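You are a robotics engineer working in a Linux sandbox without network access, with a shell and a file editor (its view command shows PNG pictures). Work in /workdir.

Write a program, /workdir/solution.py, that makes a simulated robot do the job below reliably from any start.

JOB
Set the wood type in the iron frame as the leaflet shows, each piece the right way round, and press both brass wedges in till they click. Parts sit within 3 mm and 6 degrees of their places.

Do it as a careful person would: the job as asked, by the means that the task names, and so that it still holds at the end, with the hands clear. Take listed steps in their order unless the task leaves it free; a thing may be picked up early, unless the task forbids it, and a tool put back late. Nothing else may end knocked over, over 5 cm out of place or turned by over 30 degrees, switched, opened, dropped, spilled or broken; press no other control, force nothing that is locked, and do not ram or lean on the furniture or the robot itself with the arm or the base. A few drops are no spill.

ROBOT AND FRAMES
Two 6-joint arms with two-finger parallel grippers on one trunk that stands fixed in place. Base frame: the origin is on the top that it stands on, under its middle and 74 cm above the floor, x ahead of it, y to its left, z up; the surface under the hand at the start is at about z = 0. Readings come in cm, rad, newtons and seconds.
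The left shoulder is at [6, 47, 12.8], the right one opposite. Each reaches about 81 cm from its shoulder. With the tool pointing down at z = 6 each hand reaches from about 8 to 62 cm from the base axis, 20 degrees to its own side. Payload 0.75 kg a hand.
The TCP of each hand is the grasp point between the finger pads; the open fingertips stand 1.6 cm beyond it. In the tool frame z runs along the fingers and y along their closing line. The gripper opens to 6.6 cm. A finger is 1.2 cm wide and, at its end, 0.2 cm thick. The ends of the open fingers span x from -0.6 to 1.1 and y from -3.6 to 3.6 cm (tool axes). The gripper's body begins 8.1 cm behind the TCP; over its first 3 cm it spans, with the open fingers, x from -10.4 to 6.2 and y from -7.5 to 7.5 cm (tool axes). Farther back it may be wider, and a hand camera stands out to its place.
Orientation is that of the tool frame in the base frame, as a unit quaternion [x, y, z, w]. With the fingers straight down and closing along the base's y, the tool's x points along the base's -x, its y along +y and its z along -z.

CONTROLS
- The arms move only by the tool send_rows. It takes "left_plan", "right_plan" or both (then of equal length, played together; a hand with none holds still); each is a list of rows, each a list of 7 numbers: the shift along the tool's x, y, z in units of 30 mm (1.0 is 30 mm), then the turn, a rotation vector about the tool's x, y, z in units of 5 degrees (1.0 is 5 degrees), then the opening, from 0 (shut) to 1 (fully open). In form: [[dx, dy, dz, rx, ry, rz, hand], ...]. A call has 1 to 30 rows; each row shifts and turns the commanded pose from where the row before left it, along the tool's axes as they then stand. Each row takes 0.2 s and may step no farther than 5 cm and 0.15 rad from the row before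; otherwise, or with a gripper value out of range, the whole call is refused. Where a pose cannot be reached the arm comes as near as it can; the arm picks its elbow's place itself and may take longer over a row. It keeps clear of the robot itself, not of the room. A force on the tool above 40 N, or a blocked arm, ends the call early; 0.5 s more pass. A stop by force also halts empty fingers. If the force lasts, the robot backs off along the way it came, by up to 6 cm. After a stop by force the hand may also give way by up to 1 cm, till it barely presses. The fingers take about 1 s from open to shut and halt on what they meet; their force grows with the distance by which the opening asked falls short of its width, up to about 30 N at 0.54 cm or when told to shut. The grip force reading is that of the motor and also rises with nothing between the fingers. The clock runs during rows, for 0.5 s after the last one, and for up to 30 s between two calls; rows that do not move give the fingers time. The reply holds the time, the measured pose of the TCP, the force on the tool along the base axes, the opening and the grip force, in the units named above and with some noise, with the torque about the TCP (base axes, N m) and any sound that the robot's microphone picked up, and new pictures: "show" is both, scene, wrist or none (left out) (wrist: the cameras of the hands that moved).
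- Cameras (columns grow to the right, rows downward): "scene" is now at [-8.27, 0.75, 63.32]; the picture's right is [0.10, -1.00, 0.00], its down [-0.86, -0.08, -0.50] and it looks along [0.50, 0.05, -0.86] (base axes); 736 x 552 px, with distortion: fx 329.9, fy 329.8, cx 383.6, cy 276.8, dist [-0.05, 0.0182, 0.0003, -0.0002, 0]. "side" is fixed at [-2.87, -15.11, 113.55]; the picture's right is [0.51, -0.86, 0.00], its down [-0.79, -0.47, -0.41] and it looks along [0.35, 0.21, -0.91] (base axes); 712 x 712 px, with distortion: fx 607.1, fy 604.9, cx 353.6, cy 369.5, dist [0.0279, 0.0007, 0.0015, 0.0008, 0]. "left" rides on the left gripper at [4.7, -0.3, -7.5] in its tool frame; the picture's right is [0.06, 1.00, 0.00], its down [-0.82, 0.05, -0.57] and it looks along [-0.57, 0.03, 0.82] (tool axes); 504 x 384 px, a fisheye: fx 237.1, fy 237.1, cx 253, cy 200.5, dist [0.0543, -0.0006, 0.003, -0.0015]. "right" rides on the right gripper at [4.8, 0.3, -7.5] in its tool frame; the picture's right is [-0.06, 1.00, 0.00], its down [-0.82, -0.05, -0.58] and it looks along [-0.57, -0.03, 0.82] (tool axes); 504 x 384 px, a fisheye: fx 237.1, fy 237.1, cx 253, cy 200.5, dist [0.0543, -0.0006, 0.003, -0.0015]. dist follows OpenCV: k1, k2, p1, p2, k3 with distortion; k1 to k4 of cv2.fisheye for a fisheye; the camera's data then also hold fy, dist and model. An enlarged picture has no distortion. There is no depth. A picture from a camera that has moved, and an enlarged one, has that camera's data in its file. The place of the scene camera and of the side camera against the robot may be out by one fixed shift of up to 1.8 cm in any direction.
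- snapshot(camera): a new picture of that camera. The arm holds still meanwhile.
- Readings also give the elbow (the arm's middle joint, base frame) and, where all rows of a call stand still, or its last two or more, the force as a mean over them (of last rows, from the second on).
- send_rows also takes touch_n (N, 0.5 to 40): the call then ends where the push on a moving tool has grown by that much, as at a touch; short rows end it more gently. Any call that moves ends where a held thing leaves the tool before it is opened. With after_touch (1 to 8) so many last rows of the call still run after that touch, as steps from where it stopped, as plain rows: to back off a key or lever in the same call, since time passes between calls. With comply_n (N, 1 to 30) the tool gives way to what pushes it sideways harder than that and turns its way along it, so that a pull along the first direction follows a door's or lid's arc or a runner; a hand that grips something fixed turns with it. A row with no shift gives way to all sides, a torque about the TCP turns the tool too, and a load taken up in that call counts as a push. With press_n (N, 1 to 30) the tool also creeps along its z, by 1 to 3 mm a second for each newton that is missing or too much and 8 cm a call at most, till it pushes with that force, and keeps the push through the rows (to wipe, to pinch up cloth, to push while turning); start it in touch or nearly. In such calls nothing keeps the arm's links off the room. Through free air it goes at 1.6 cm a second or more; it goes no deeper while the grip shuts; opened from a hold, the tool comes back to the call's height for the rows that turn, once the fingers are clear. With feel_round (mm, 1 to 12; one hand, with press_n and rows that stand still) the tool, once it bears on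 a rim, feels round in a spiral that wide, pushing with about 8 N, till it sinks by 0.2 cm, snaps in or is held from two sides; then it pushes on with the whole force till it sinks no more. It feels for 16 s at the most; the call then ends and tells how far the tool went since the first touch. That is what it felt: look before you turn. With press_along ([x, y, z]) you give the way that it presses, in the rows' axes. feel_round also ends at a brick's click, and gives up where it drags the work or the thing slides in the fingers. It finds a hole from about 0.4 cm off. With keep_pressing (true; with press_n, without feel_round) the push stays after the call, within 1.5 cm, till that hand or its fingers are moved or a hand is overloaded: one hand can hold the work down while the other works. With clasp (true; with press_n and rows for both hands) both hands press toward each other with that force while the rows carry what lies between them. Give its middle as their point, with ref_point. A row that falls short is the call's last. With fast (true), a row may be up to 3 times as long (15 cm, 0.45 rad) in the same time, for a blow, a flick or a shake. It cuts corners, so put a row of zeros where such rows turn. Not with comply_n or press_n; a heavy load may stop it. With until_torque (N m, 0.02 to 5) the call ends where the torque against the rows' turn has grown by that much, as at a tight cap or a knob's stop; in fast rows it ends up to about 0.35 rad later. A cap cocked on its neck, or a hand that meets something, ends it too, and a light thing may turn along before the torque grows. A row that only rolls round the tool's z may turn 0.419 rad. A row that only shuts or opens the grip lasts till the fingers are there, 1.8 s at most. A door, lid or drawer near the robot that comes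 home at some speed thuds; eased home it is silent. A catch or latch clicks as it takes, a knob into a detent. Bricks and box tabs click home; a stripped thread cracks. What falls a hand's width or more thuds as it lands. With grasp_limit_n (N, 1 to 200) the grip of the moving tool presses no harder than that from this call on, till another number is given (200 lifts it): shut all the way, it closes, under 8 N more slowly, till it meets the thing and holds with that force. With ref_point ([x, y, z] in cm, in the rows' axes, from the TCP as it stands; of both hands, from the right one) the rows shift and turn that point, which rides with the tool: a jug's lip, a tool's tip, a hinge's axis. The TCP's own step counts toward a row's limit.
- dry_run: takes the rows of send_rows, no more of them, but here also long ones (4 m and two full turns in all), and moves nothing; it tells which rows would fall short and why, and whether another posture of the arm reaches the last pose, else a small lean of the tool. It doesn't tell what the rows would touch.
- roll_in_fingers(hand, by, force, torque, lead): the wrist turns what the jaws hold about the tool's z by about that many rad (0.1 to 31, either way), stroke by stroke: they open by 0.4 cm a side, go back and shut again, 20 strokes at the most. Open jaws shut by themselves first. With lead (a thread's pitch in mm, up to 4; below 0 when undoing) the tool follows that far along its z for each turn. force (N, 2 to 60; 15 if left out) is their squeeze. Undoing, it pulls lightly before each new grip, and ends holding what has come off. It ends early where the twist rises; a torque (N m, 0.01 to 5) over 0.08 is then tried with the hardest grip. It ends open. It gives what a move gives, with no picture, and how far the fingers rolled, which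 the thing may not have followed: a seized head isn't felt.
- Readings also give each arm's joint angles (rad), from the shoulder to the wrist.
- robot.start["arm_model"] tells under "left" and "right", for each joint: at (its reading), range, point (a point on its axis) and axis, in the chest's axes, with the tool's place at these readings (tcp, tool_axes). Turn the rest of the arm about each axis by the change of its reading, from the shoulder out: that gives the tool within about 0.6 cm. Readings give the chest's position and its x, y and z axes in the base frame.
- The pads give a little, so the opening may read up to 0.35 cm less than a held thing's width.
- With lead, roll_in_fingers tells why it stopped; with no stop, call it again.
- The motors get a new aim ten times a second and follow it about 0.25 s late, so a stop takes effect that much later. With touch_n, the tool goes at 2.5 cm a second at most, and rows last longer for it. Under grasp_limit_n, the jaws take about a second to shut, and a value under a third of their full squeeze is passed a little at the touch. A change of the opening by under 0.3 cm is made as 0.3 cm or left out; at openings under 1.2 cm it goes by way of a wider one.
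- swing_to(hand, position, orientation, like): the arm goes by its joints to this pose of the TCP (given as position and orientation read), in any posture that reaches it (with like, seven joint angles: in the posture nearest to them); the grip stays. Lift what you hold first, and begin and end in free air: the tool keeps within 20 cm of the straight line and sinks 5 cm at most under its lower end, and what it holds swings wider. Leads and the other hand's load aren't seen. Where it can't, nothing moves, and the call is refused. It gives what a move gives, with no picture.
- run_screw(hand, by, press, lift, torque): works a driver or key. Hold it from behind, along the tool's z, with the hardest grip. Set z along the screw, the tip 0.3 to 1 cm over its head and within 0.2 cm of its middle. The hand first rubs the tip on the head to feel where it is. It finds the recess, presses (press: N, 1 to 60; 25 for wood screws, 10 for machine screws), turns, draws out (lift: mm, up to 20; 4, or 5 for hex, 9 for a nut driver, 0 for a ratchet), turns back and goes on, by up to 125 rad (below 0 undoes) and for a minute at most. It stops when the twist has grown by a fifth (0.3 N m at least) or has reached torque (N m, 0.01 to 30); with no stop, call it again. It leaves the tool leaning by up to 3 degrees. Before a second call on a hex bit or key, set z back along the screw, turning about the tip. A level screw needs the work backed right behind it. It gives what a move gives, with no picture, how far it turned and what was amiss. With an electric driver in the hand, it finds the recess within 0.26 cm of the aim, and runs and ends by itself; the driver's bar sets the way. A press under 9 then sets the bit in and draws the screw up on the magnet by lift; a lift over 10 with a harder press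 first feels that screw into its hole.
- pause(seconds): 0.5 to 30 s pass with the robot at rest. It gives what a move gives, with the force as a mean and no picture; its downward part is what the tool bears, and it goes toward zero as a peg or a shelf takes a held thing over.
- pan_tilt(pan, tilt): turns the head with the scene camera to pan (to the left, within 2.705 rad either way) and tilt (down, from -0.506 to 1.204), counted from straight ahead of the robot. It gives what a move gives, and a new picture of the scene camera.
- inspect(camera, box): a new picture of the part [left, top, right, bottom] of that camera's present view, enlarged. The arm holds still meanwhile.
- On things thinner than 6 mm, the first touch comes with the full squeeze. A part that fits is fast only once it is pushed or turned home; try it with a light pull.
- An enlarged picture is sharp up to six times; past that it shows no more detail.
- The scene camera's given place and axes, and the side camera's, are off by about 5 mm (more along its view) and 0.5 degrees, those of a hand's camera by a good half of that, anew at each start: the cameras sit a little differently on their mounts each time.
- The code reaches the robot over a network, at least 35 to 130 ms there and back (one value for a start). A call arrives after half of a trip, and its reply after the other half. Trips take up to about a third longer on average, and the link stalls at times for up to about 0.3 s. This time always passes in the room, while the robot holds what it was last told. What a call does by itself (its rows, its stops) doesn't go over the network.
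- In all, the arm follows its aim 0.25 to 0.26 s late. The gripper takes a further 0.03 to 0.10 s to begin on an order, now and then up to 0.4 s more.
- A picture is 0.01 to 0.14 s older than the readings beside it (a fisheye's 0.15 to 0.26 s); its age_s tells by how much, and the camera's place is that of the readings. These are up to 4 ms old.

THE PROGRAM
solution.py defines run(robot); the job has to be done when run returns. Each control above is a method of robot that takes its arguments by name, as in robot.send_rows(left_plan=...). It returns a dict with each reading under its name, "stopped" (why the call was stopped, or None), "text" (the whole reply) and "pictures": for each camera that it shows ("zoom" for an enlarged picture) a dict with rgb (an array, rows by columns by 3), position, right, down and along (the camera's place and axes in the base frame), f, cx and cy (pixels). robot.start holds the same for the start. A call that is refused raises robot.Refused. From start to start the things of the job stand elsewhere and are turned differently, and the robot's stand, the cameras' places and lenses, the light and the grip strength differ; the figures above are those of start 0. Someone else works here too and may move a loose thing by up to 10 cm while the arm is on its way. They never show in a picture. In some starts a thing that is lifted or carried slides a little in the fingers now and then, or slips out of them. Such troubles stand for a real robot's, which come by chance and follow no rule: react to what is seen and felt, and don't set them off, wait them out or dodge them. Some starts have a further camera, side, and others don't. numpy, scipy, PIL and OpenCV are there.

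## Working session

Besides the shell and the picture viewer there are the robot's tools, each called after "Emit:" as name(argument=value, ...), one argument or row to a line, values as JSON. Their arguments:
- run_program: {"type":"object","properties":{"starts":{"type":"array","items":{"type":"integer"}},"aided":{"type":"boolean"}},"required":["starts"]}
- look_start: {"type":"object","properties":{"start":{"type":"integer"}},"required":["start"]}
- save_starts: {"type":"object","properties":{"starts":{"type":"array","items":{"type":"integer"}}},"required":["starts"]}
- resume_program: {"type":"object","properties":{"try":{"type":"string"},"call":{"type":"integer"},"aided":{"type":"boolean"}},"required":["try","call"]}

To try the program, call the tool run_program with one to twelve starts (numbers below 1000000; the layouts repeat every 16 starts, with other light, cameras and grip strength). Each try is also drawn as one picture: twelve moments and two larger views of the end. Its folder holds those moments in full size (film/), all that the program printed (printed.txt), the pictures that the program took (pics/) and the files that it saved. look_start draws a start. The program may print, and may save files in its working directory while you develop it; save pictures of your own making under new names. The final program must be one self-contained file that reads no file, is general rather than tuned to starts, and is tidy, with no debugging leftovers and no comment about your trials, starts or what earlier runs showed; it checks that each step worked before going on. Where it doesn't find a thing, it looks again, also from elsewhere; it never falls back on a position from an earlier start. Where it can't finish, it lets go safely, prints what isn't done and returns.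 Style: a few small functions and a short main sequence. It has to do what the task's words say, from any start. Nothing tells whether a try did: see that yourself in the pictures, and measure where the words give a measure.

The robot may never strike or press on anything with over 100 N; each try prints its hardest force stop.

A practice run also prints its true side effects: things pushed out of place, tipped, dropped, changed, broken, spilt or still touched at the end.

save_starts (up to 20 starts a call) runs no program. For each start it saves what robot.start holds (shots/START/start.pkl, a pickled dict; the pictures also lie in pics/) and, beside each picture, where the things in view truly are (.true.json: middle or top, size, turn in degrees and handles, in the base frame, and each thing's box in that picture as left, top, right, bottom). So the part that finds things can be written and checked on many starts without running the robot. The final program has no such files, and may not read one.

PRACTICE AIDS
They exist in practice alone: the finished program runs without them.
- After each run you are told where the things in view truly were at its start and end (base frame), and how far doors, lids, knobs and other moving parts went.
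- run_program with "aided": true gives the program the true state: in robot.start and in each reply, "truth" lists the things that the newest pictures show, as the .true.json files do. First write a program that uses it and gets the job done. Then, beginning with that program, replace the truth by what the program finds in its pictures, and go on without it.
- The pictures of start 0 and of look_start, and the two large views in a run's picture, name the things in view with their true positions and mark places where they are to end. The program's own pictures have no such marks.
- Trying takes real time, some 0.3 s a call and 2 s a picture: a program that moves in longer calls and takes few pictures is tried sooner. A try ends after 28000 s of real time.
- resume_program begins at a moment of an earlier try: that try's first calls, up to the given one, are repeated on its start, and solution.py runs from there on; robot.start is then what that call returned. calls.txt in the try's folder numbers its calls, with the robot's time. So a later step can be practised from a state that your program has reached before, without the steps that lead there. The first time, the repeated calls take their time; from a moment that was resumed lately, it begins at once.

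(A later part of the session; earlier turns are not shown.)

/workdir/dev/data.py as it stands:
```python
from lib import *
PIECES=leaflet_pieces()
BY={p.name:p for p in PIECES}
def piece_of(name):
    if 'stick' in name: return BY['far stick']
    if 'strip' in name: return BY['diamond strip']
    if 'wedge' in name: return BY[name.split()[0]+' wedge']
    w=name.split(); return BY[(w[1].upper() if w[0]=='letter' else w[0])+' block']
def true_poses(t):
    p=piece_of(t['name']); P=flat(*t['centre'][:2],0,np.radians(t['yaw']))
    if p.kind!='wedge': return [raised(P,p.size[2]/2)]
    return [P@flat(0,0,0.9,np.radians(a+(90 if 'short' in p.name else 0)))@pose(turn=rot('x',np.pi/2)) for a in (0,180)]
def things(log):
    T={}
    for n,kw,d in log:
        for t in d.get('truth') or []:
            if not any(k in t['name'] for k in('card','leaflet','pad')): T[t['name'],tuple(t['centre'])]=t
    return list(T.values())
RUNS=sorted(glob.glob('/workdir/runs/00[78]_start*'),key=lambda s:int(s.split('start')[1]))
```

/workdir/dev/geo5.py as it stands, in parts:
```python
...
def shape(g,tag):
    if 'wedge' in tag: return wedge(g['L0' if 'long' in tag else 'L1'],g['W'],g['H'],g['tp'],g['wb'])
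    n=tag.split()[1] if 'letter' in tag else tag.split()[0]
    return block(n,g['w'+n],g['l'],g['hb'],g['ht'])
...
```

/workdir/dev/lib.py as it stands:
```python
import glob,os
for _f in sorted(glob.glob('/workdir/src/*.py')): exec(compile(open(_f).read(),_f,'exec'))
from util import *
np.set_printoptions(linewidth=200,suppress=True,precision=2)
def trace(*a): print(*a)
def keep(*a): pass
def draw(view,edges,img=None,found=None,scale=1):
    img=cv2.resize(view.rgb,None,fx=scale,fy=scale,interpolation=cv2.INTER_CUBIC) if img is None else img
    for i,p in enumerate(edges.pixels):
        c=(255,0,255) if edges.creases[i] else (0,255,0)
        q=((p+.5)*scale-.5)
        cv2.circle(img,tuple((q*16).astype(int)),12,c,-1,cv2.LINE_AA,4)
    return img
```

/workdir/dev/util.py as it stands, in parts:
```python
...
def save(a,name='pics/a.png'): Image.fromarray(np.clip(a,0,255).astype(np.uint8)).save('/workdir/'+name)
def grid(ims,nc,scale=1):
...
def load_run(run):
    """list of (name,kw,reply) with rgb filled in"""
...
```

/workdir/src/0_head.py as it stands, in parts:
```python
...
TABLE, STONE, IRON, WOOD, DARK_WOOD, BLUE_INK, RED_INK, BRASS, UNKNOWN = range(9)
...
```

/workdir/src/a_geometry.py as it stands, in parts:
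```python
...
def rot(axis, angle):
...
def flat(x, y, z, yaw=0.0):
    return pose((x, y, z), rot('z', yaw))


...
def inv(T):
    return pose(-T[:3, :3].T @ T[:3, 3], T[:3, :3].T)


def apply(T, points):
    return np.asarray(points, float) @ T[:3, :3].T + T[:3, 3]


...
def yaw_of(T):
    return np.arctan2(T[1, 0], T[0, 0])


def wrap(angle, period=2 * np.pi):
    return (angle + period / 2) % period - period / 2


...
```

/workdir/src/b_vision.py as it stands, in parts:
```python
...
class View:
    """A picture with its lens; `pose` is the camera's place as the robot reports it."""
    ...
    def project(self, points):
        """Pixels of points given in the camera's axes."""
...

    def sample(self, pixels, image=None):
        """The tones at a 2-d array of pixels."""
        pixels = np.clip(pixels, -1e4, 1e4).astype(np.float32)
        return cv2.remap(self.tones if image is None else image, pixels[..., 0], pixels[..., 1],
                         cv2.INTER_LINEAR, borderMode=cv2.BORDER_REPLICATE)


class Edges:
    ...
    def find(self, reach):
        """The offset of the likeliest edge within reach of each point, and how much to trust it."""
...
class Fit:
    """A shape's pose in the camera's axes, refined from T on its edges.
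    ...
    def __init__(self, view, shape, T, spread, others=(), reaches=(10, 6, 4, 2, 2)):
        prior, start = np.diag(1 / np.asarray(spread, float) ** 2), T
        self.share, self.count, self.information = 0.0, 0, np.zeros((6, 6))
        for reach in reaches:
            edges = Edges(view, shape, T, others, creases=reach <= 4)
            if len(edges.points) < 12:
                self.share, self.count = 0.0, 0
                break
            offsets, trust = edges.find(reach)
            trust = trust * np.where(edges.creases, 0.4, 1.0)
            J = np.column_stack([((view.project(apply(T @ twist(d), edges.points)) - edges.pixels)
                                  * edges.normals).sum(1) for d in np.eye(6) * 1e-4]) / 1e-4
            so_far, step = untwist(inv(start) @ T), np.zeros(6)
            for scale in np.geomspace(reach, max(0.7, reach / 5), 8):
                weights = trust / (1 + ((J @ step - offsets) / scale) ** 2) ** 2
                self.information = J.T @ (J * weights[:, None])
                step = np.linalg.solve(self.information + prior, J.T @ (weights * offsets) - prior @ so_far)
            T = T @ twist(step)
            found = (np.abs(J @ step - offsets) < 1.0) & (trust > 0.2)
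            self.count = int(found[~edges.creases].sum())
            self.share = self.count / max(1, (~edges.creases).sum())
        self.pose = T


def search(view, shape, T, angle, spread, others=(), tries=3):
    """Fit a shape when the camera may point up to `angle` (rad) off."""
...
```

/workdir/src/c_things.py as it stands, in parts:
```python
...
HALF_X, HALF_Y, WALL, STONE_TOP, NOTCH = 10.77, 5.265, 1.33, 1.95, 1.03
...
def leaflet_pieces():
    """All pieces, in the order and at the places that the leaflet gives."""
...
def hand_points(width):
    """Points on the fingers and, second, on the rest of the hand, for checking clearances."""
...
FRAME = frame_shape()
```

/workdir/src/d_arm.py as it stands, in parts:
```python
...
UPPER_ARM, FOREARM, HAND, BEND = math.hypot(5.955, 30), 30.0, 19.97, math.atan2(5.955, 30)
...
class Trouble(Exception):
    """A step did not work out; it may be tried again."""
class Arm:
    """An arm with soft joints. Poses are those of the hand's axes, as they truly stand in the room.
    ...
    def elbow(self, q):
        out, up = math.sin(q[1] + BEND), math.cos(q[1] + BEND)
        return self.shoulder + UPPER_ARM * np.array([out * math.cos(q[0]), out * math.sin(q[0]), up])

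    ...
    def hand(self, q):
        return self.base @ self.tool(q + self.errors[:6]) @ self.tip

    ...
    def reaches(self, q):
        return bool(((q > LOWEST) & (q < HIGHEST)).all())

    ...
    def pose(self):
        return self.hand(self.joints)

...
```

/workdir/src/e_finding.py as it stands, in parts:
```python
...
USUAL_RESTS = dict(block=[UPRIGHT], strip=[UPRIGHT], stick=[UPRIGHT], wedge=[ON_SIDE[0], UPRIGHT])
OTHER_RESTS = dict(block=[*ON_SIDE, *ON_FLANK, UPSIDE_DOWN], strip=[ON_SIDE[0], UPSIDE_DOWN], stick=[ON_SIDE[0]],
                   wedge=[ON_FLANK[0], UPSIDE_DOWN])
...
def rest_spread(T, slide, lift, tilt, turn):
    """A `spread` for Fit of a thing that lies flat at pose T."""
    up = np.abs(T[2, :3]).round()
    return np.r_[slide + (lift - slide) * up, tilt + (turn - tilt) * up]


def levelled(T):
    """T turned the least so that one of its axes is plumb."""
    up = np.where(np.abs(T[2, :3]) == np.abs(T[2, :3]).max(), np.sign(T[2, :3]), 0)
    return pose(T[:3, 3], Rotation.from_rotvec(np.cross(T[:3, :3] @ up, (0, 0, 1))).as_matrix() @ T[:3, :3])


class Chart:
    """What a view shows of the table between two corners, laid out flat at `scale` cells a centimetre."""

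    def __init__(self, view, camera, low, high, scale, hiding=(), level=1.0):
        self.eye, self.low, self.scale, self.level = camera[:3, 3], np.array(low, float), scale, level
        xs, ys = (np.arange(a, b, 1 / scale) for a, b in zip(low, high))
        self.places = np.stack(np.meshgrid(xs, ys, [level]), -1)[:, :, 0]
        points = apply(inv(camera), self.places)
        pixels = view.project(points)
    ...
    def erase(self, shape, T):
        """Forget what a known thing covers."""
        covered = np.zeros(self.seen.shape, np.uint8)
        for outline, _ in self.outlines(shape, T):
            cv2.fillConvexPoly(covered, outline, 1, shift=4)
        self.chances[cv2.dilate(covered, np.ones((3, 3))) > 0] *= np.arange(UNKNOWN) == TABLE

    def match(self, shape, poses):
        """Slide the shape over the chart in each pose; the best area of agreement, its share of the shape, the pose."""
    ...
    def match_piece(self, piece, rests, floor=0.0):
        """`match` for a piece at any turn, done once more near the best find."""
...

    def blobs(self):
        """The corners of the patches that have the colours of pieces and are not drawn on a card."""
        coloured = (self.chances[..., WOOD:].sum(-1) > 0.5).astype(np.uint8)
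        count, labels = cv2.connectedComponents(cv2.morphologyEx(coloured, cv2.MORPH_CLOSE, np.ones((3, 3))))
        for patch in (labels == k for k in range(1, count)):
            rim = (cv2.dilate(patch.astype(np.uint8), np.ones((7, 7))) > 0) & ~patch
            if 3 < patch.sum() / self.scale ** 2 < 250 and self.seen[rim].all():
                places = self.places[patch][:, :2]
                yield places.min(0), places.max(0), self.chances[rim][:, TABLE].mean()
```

View /workdir/pics/a.png

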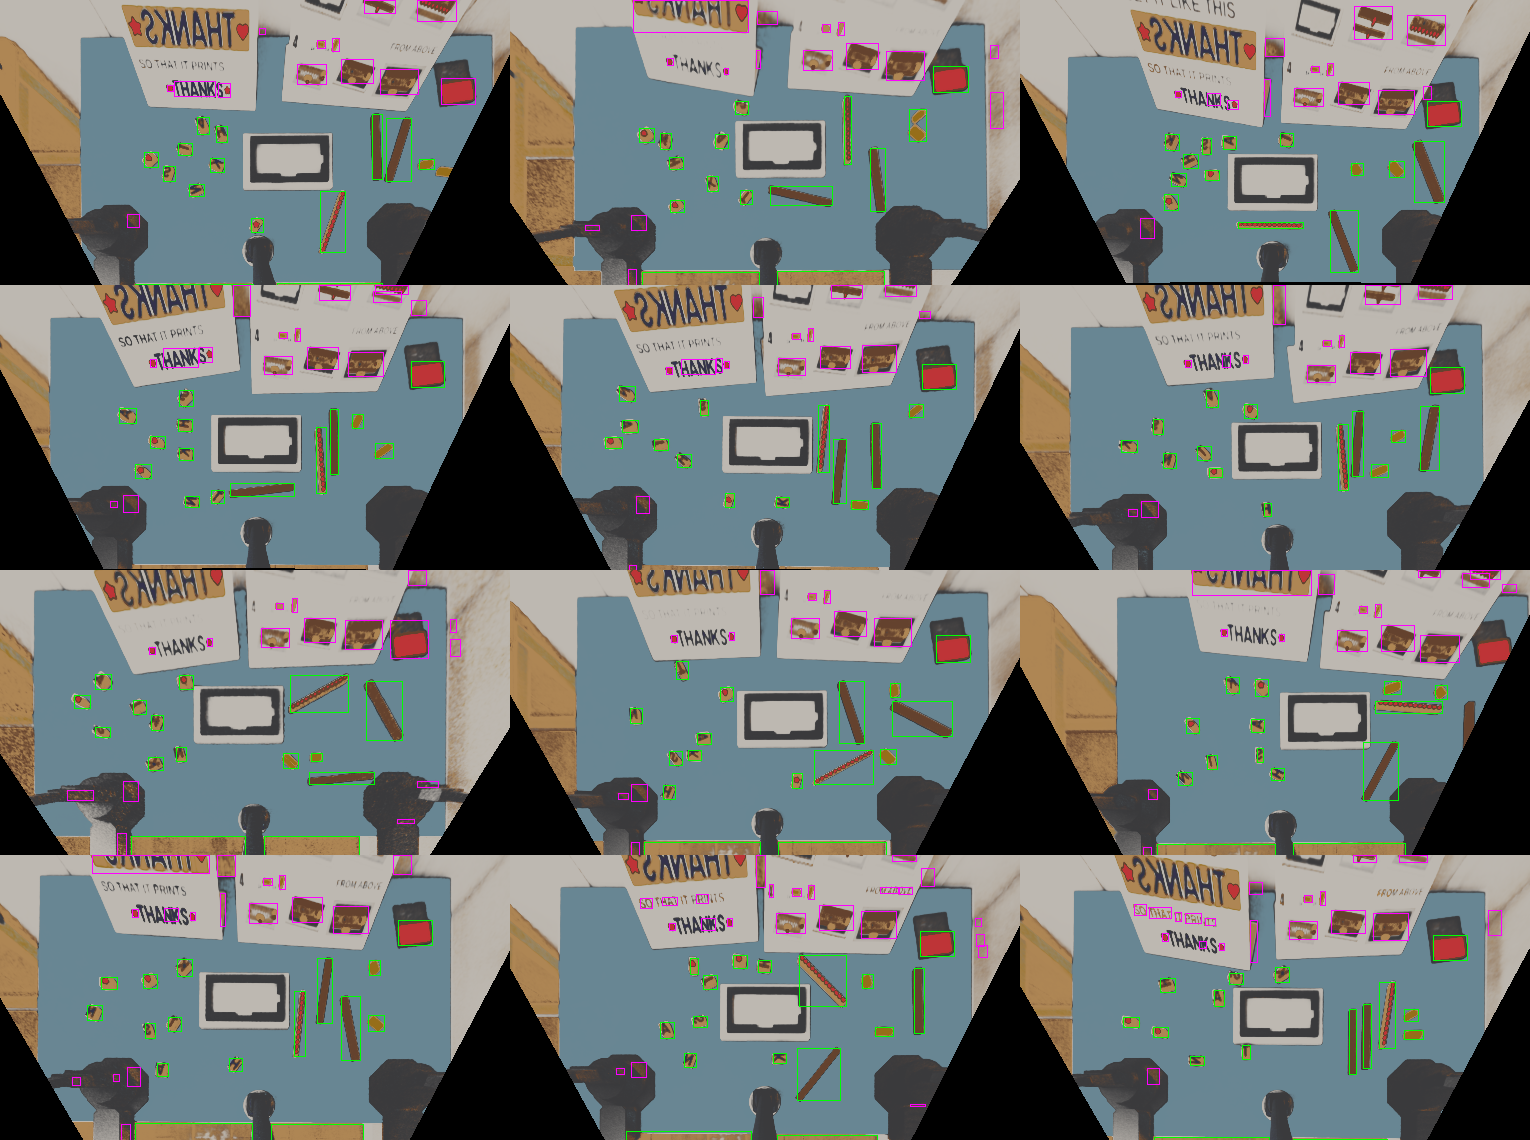

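```bash
cd /workdir; python - <<'EOF'
p='src/b_vision.py'; s=open(p).read()
s=s.replace("self.share, self.count, self.information = 0.0, 0, np.zeros((6, 6))","self.share, self.count, self.merit, self.information = 0.0, 0, 0.0, np.zeros((6, 6))")
s=s.replace("                self.share, self.count = 0.0, 0\n","                self.share, self.count, self.merit = 0.0, 0, 0.0\n")
s=s.replace("""            self.share = self.count / max(1, (~edges.creases).sum())
""","""            self.share, self.merit = self.count / max(1, (~edges.creases).sum()), found.mean()
""")
s=s.replace("""edge points that were found where the pose puts them.\"\"\"""","""edge points that were found where the pose puts them, and `merit` counts the creases as well.\"\"\"""")
s=s.replace('''    def sample(self''','''    def box_round(self, points, smallest):
        """A part of the picture, of its own proportions, that holds points given in the camera's axes."""
        pixels = self.project(points)
        half = self.size * np.clip((np.ptp(pixels, axis=0) / self.size).max(), smallest, 1) / 2
        middle = np.clip((pixels.min(0) + pixels.max(0)) / 2, half, self.size - half)
        return [int(edge) for edge in np.r_[middle - half, middle + half]]

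    def sample(self''')
open(p,'w').write(s)
p='src/e_finding.py'; s=open(p).read()
s=s.replace('''class Chart:''','''def fit_resting(view, camera, piece, T, others=(), lift=0.15, reaches=(8, 6, 4, 2, 2)):
    """Refine the pose T of a piece that lies flat. A wedge on its side is tried both ways round."""
    poses = [T]
    if piece.kind == 'wedge' and abs(T[2, 2]) < 0.5:
        poses.append(pose(T[:3, 3], rot('z', np.pi) @ T[:3, :3]))
    fits = [Fit(view, piece.shape, inv(camera) @ P, rest_spread(P, 0.5, lift, 0.003, 0.1), others, reaches) for P in poses]
    best = max(fits, key=lambda fit: fit.merit)
    keep('merits', piece.name, [fit.merit for fit in fits], best.share)  #D
    return levelled(camera @ best.pose), best


class Chart:''')
s=s.replace('''        """The corners of the patches that have the colours of pieces and are not drawn on a card."""''','''        """The corners of each patch that has the colours of pieces, and how much of its rim is mat."""''')
s=s.replace('''    def blobs(self):''','''    def coloured_area(self):
        return self.chances[..., WOOD:].sum() / self.scale ** 2

    def blobs(self):''')
open(p,'w').write(s)
EOF
cat > src/f_bench.py <<'EOF'
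# ---------------------------------------------------------------- the table and what stands on it

PANS, HEAD_TILT = (0.0, 0.6, -0.6), 1.0
MAP_LOW, MAP_HIGH, MAP_SCALE = (-10, -85), (85, 85), 3
CARD_SLOPE, CARD_HEIGHT, CLUTTER_HEIGHT = 3.0, 28.0, 2.5
FRAME_BOXES = np.array([(solid.corners.min(0), solid.corners.max(0)) for solid in FRAME.solids])


class Bench:
    """All that is known of the table: the frame's pose, the pieces, and the heights of what is in the way."""

    def __init__(self, robot):
        self.robot, self.pieces = robot, leaflet_pieces()
        self.arms = [Arm(robot, side) for side in ('left', 'right')]
        self.frame, self.heights, self.sides = None, None, None

    def bodies(self, camera, but=None, frame=False):
        """The known pieces, and the frame if asked for, as (shape, pose) in a camera's axes."""
        known = [(p.shape, p.pose) for p in self.pieces if p.pose is not None and p is not but]
        return [(shape, inv(camera) @ T) for shape, T in known + [(FRAME, self.frame)] * frame]

    def on_stone(self, point, margin=0.0):
        low, high = FRAME_BOXES[0]
        xy = apply(inv(self.frame), (*point[:2], 0))[:2]
        return bool(((xy > low[:2] - margin) & (xy < high[:2] + margin)).all())

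    def scene_view(self, pan):
        """A view from the head, and the camera's pose as the frame in it tells."""
        view = View(self.robot.pan_tilt(pan=pan, tilt=HEAD_TILT)['pictures']['scene'])
        frame = self.frame
        if frame is None:
            turns = [flat(35, 0, STONE_TOP, yaw) for yaw in np.radians(np.arange(-135, -44, 3))]
            frame = Chart(view, view.pose, (5, -60), (70, 60), 2, level=STONE_TOP).match(FRAME, turns)[2]
        fit = search(view, FRAME, inv(view.pose) @ frame, 0.03, [1.5, 1.5, 1.5, 0.015, 0.015, 0.03], self.bodies(view.pose))
        trace('scene', pan, fit.share)  #D
        if fit.share < 0.5:
            return view, view.pose
        if self.frame is None:
            seen = view.pose @ fit.pose
            self.frame = flat(*seen[:2, 3], STONE_TOP, yaw_of(seen))
        return view, self.frame @ inv(fit.pose)

    def zoom(self, view, camera, low, high):
        corners = [(x, y, z) for x in (low[0], high[0]) for y in (low[1], high[1]) for z in (0, 3)]
        box = view.box_round(apply(inv(camera), corners), 0.2)
        return View(self.robot.inspect(camera='scene', box=box)['pictures']['zoom'])

    def map_table(self):
        """Find the frame, and map the cards, which lean back from their feet, and the other clutter."""
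        for pan in PANS + PANS[:1]:
            view, camera = self.scene_view(pan)
            if self.frame is not None and pan == 0:
                break
        if self.frame is None:
            raise Trouble('the iron frame was not found')
        chart = Chart(view, camera, MAP_LOW, MAP_HIGH, MAP_SCALE)
        chart.erase(FRAME, self.frame)

        def broad(cells, size):
            return cv2.morphologyEx(cells.astype(np.uint8), cv2.MORPH_OPEN, np.ones((int(size * MAP_SCALE) | 1,) * 2)) > 0

        mat = chart.chances[..., TABLE] > 0.5
        clutter = broad(chart.seen & ~mat, 6.5)
        cards = clutter & broad(chart.chances[..., STONE] > 0.5, 1.5) & (chart.places[..., 0] > 30)
        behind = np.cumsum(np.maximum.accumulate(cards, axis=1), axis=1) / MAP_SCALE
        self.heights = np.maximum(np.minimum(behind * CARD_SLOPE, CARD_HEIGHT), clutter * CLUTTER_HEIGHT)
        across = chart.places[broad(mat, 3)][:, 1]
        self.sides = across.min(), across.max()

    def survey(self):
        """Find all pieces that are neither set nor held, from as many sides as it takes."""
        missing = [p for p in self.pieces if not p.placed and all(arm.held is not p for arm in self.arms)]
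        for piece in missing:
            piece.pose = None
        close_ups = []
        for pan in PANS:
            view, camera = self.scene_view(pan)
            chart = self.unexplained(Chart(view, camera, MAP_LOW, MAP_HIGH, MAP_SCALE))
            for low, high, on_mat in sorted(chart.blobs(), key=lambda blob: -blob[2]):
                middle = (low + high) / 2
                known = any(p.pose is not None and np.linalg.norm(p.pose[:2, 3] - middle) < 1.2 for p in missing)
                if missing and not known and max(high - low) < 45 and (on_mat > 0.25 or self.on_stone(middle)):
                    close = self.zoom(view, camera, low - 2.5, high + 2.5)
                    close_ups.append((close, camera, low - 2.5, high + 2.5))
                    self.recognise(*close_ups[-1], [USUAL_RESTS], 0.68)
                if not self.missing():
                    return
        for close_up in close_ups:
            self.recognise(*close_up, [USUAL_RESTS, OTHER_RESTS], 0.5)

    def missing(self):
        return [p for p in self.pieces if p.pose is None and all(arm.held is not p for arm in self.arms)]

    def unexplained(self, chart):
        for piece in self.pieces:
            if piece.pose is not None:
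                chart.erase(piece.shape, piece.pose)
        return chart

    def recognise(self, view, camera, low, high, rests, needed):
        """Give a pose to each missing piece that an enlarged view shows between two corners."""
        chart = self.unexplained(Chart(view, camera, low, high, 7))
        floor = STONE_TOP * self.on_stone((low + high) / 2)
        while self.missing() and chart.coloured_area() > 4:
            fitting = [p for p in self.missing() if p.size[0] < 10 or max(high - low) > 18]
            for group in ([p for p in fitting if p.size[0] > 10], [p for p in fitting if p.size[0] < 10]):
                finds = [(*chart.match_piece(p, [r for table in rests for r in table[p.kind]], floor), p) for p in group]
                finds.sort(key=lambda find: -find[0])
                trace('match', [(p.name, round(area, 1), round(share, 2)) for area, share, _, p in finds[:2]])  #D
                if finds and finds[0][1] > needed:
                    break
            else:
                return
            _, _, T, piece = finds[0]
            piece.pose = fit_resting(view, camera, piece, T, self.bodies(camera, frame=True))[0]
            piece.pose[2, 3] = T[2, 3]
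            chart.erase(piece.shape, piece.pose)

    def obstacles(self, but=None):
        """The frame's bars and the pieces as boxes: the inverse of each pose, and half of each size."""
        boxes = [(self.frame @ pose((low + high) / 2), (high - low) / 2) for low, high in FRAME_BOXES]
        boxes += [(p.pose, p.size / 2) for p in self.pieces if p.pose is not None and p is not but]
        return np.array([inv(T) for T, _ in boxes]), np.array([half for _, half in boxes])

    def clearance(self, points, obstacles):
        """The least distance of points from the table and the boxes on it."""
        low = points[points[:, 2] < 8]
        if not len(low):
            return 3.0
        local = np.einsum('kij,nj->kni', obstacles[0][:, :3, :3], low) + obstacles[0][:, None, :3, 3]
        return min(low[:, 2].min(), (np.abs(local) - obstacles[1][:, None]).max(-1).min())

    def in_the_open(self, points):
        """Whether points keep off the cards, the clutter, the sides of the table and the robot's trunk and bases."""
        cells = np.clip((points[:, :2] - MAP_LOW) * MAP_SCALE, 0, np.array(self.heights.shape[::-1]) - 1).astype(int)
        z, heights = points[:, 2], self.heights[cells[:, 1], cells[:, 0]]
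        from_trunk = np.hypot(points[:, 0], points[:, 1])
        from_base = np.hypot(points[:, 0] - 6, np.abs(points[:, 1]) - 47)
        return not (((heights > 0) & (z < heights + 0.5)) | (points[:, 1] < self.sides[0]) | (points[:, 1] > self.sides[1] + 5)
                    | (from_trunk < np.where(z < 4, 5.5, 4)) | ((from_base < 8.5) & (z < 16))).any()

    def allows(self, arm, q, opening, obstacles, finger_gap=0.12, load=None):
        """Whether the arm may stand at these joints; `load` holds points of a carried piece, in the hand's axes."""
        if not arm.reaches(q):
            return False
        T = arm.hand(q)
        fingers, body = (apply(T, points) for points in hand_points(round(opening, 1)))
        if load is not None:
            fingers = np.vstack([fingers, apply(T, load)])
        forearm = np.linspace(apply(T, (0, 0, -HAND)), arm.elbow(q), 6)
        return (self.in_the_open(np.vstack([fingers, body, forearm - (0, 0, 4)])) and np.hypot(*forearm[:, :2].T).min() > 9
                and self.clearance(fingers, obstacles) > finger_gap and self.clearance(body, obstacles) > 0.8)
EOF
cd dev; cat > t_survey.py <<'EOF'
from data import *
import time,sys
class Fake:
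    """replays scene pictures; a zoom is a recorded one that holds the box, else an upscaled crop"""
    def __init__(s,log):
        s.start=log[0][2]; s.P={kw['pan']:d for n,kw,d in log if n=='pan_tilt'}; s.Z=[(kw['box'],d) for n,kw,d in log if n=='inspect']; s.n=0
    def pan_tilt(s,pan,tilt): s.pan=pan; return s.P[pan]
    def inspect(s,camera,box):
        s.n+=1
        for b,d in s.Z:
            m=(box[2]-box[0])*0.25
            if s.pan==0 and b[0]<=box[0]+m and b[1]<=box[1]+m*.75 and b[2]>=box[2]-m and b[3]>=box[3]-m*.75: return d
        s.n+=100
        return {'pictures':{'zoom':s.P[s.pan]['pictures']['scene']}}
LOG=[]
def trace(*a): LOG.append(a)
def keep(*a): LOG.append(a)
import lib; lib.trace=trace; lib.keep=keep
ims=[]
for run in RUNS:
    log=load_run(run); ts=things(log); LOG.clear(); t0=time.time()
    R=Fake(log); B=Bench(R); B.map_table(); B.survey()
    E=[]
    for p in B.pieces:
        if p.pose is None: print('  missing',p.name); continue
        t=min((t for t in ts if piece_of(t['name']).shape.corners.shape==p.shape.corners.shape and np.allclose(piece_of(t['name']).shape.corners,p.shape.corners)),key=lambda t:np.linalg.norm(p.pose[:2,3]-t['centre'][:2]))
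        P=true_poses(t)[0]; a=np.degrees(wrap(yaw_of(p.pose)-yaw_of(P),np.pi if p.symmetric else 2*np.pi))
        E.append([*(p.pose[:2,3]-P[:2,3]),a])
        if p.kind=='wedge': print('   ',p.name,'head',np.degrees(wrap(np.arctan2(p.pose[1,2],p.pose[0,2])-np.radians(t['yaw']))).round(),p.pose[2,2].round(),[np.round(l[2],2) for l in LOG if l[0]=='merits' and l[1]==p.name],end='')
    E=np.array(E); E[:,:2]-=np.median(E[:,:2],0)
    acc=[l[1] for l in LOG if l[0]=='match' and l[1]]
    print('\n',run[-7:],'zooms',R.n,'max err',np.abs(E).max(0),np.array(B.sides),'shares',np.sort([l[0][2] for l in acc]),'%.1fs'%(time.time()-t0))
    ims.append((B.heights*8+(B.heights>0)*30).T[::-1,::-1])
save(grid(ims[:6],3,0.6))
EOF
python t_survey.py
```

```text
    long wedge head -90.0 -0.0 [array([0.76, 0.6 ])]    short wedge head -179.0 0.0 [array([0.88, 0.35])]
 _start1 zooms 516 max err [0.52 0.22 1.25] [-79.  58.] shares [0.   0.   0.   0.   0.   0.09 0.15 0.75 0.75 0.76 0.77 0.78 0.79 0.8  0.81 0.82 0.83 0.84 0.86 0.9 ] 3.5s
    long wedge head -90.0 -0.0 [array([0.53, 0.82])]    short wedge head -180.0 0.0 [array([0.76, 0.39])]
 _start2 zooms 413 max err [0.29 0.14 1.28] [-74.    63.33] shares [0.42 0.45 0.7  0.71 0.72 0.74 0.76 0.76 0.76 0.76 0.79 0.81 0.84 0.86 0.92] 2.6s
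    long wedge head 90.0 0.0 [array([0.56, 0.37])]    short wedge head 0.0 0.0 [array([0.51, 0.22])]
 _start3 zooms 213 max err [0.17 0.5  0.75] [-68.  69.] shares [0.   0.74 0.77 0.77 0.78 0.79 0.79 0.79 0.81 0.83 0.86 0.88 0.89 0.94] 2.8s
  missing H block
    long wedge head -90.0 -0.0 [array([0.62, 0.31])]    short wedge head 180.0 0.0 [array([0.66, 0.39])]
 _start4 zooms 919 max err [ 9.32  0.24 57.04] [-69.33  68.  ] shares [0.   0.   0.   0.   0.   0.   0.4  0.42 0.44 0.45 0.45 0.49 0.5  0.51 0.57 0.6  0.77 0.8  0.81 0.81 0.81 0.83 0.84 0.86 0.88 0.89 0.92] 4.4s
  missing N block
    long wedge head -91.0 0.0 [array([0.85, 0.39])]    short wedge head 180.0 0.0 [array([0.77, 0.28])]
 _start5 zooms 1018 max err [ 4.4  25.58 88.06] [-69.67  67.33] shares [0.   0.   0.   0.   0.32 0.33 0.34 0.39 0.39 0.41 0.41 0.48 0.49 0.51 0.73 0.76 0.77 0.81 0.81 0.81 0.82 0.84 0.86 0.87 0.88] 4.7s
    long wedge head -89.0 0.0 [array([0.77, 0.28])]    short wedge head -180.0 0.0 [array([0.76, 0.24])]
 _start6 zooms 718 max err [19.92 70.4  52.95] [-69.33  68.  ] shares [0.   0.   0.   0.   0.   0.36 0.36 0.36 0.36 0.4  0.53 0.72 0.75 0.75 0.8  0.81 0.82 0.83 0.84 0.86 0.87 0.89 0.89 0.96] 3.6s
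    long wedge head 91.0 -0.0 [array([0.51, 0.36])]    short wedge head -180.0 0.0 [array([0.84, 0.44])]
 _start7 zooms 920 max err [37.16 14.65 49.49] [-63.67  73.67] shares [0.03 0.07 0.21 0.27 0.37 0.4  0.46 0.53 0.56 0.73 0.75 0.76 0.76 0.78 0.79 0.79 0.81 0.82 0.83 0.87 0.88 0.98] 4.1s
    long wedge head -90.0 -0.0 [array([0.55, 0.86])]    short wedge head -179.0 -0.0 [array([0.81, 0.43])]
 _start8 zooms 1221 max err [43.7  48.87  9.26] [-74.33  62.67] shares [0.   0.   0.   0.   0.34 0.35 0.35 0.38 0.42 0.43 0.44 0.45 0.45 0.45 0.46 0.48 0.52 0.68 0.68 0.7  0.72 0.77 0.77 0.79 0.82 0.85 0.88 0.89 0.94 0.98 0.99] 5.2s
    long wedge head -89.0 -0.0 [array([0.75, 0.28])]    short wedge head -180.0 -0.0 [array([0.53, 0.39])]
 _start9 zooms 1522 max err [31.4  32.41 45.31] [-84.    52.67] shares [0.   0.26 0.32 0.34 0.34 0.37 0.37 0.39 0.41 0.44 0.46 0.5  0.5  0.5  0.55 0.56 0.56 0.71 0.75 0.77 0.78 0.8  0.8  0.83 0.83 0.87 0.88 0.92 0.98 0.99] 5.5s
    long wedge head -91.0 0.0 [array([0.91, 0.58])]    short wedge head -180.0 -0.0 [array([0.86, 0.45])]
 start10 zooms 820 max err [21.84 14.36  1.5 ] [-65.33  72.  ] shares [0.   0.   0.33 0.36 0.46 0.48 0.48 0.49 0.52 0.74 0.74 0.77 0.78 0.79 0.79 0.81 0.83 0.89 0.9  0.92 0.93 1.  ] 3.8s
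    long wedge head -91.0 0.0 [array([0.92, 0.44])]    short wedge head -180.0 -0.0 [array([0.86, 0.45])]
 start11 zooms 1525 max err [ 58.76  40.31 169.97] [-68.67  68.33] shares [0.   0.   0.28 0.32 0.33 0.34 0.35 0.38 0.38 0.38 0.42 0.42 0.42 0.43 0.45 0.48 0.48 0.49 0.72 0.75 0.78 0.79 0.8  0.81 0.81 0.87 0.89 0.89 0.89 0.92 0.97] 4.0s
    long wedge head -90.0 0.0 [array([0.9 , 0.39])]    short wedge head 179.0 0.0 [array([0.82, 0.25])]
 start12 zooms 1525 max err [51.82 70.61 17.32] [-70.    67.33] shares [0.   0.   0.   0.   0.2  0.27 0.27 0.29 0.33 0.34 0.36 0.38 0.41 0.43 0.44 0.45 0.48 0.48 0.52 0.57 0.58 0.6  0.71 0.74 0.77 0.78 0.78 0.79 0.82 0.83 0.84 0.85 0.92 0.98 0.98] 4.8s
    long wedge head -90.0 0.0 [array([0.45, 0.89])]    short wedge head -180.0 -0.0 [array([0.87, 0.48])]
 start13 zooms 920 max err [ 4.29 39.37 16.82] [-68.67  68.67] shares [0.   0.   0.   0.   0.21 0.37 0.41 0.41 0.47 0.48 0.55 0.6  0.63 0.73 0.76 0.79 0.79 0.8  0.8  0.86 0.87 0.87 0.89 0.9 ] 4.2s
    long wedge head -89.0 0.0 [array([0.89, 0.5 ])]    short wedge head -179.0 0.0 [array([0.89, 0.38])]
 start14 zooms 1020 max err [ 1.02  0.4  64.57] [-77.67  59.67] shares [0.   0.   0.32 0.38 0.4  0.41 0.43 0.45 0.46 0.54 0.71 0.74 0.76 0.76 0.77 0.77 0.78 0.79 0.81 0.87 0.88 0.93] 3.4s
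    long wedge head -90.0 -0.0 [array([0.92, 0.43])]    short wedge head -180.0 0.0 [array([0.53, 0.74])]
 start15 zooms 921 max err [53.98 32.25  4.06] [-74.33  63.  ] shares [0.   0.   0.   0.15 0.15 0.18 0.35 0.36 0.45 0.48 0.71 0.75 0.75 0.75 0.77 0.78 0.81 0.86 0.86 0.87 0.9  0.92 0.97] 3.7s
```

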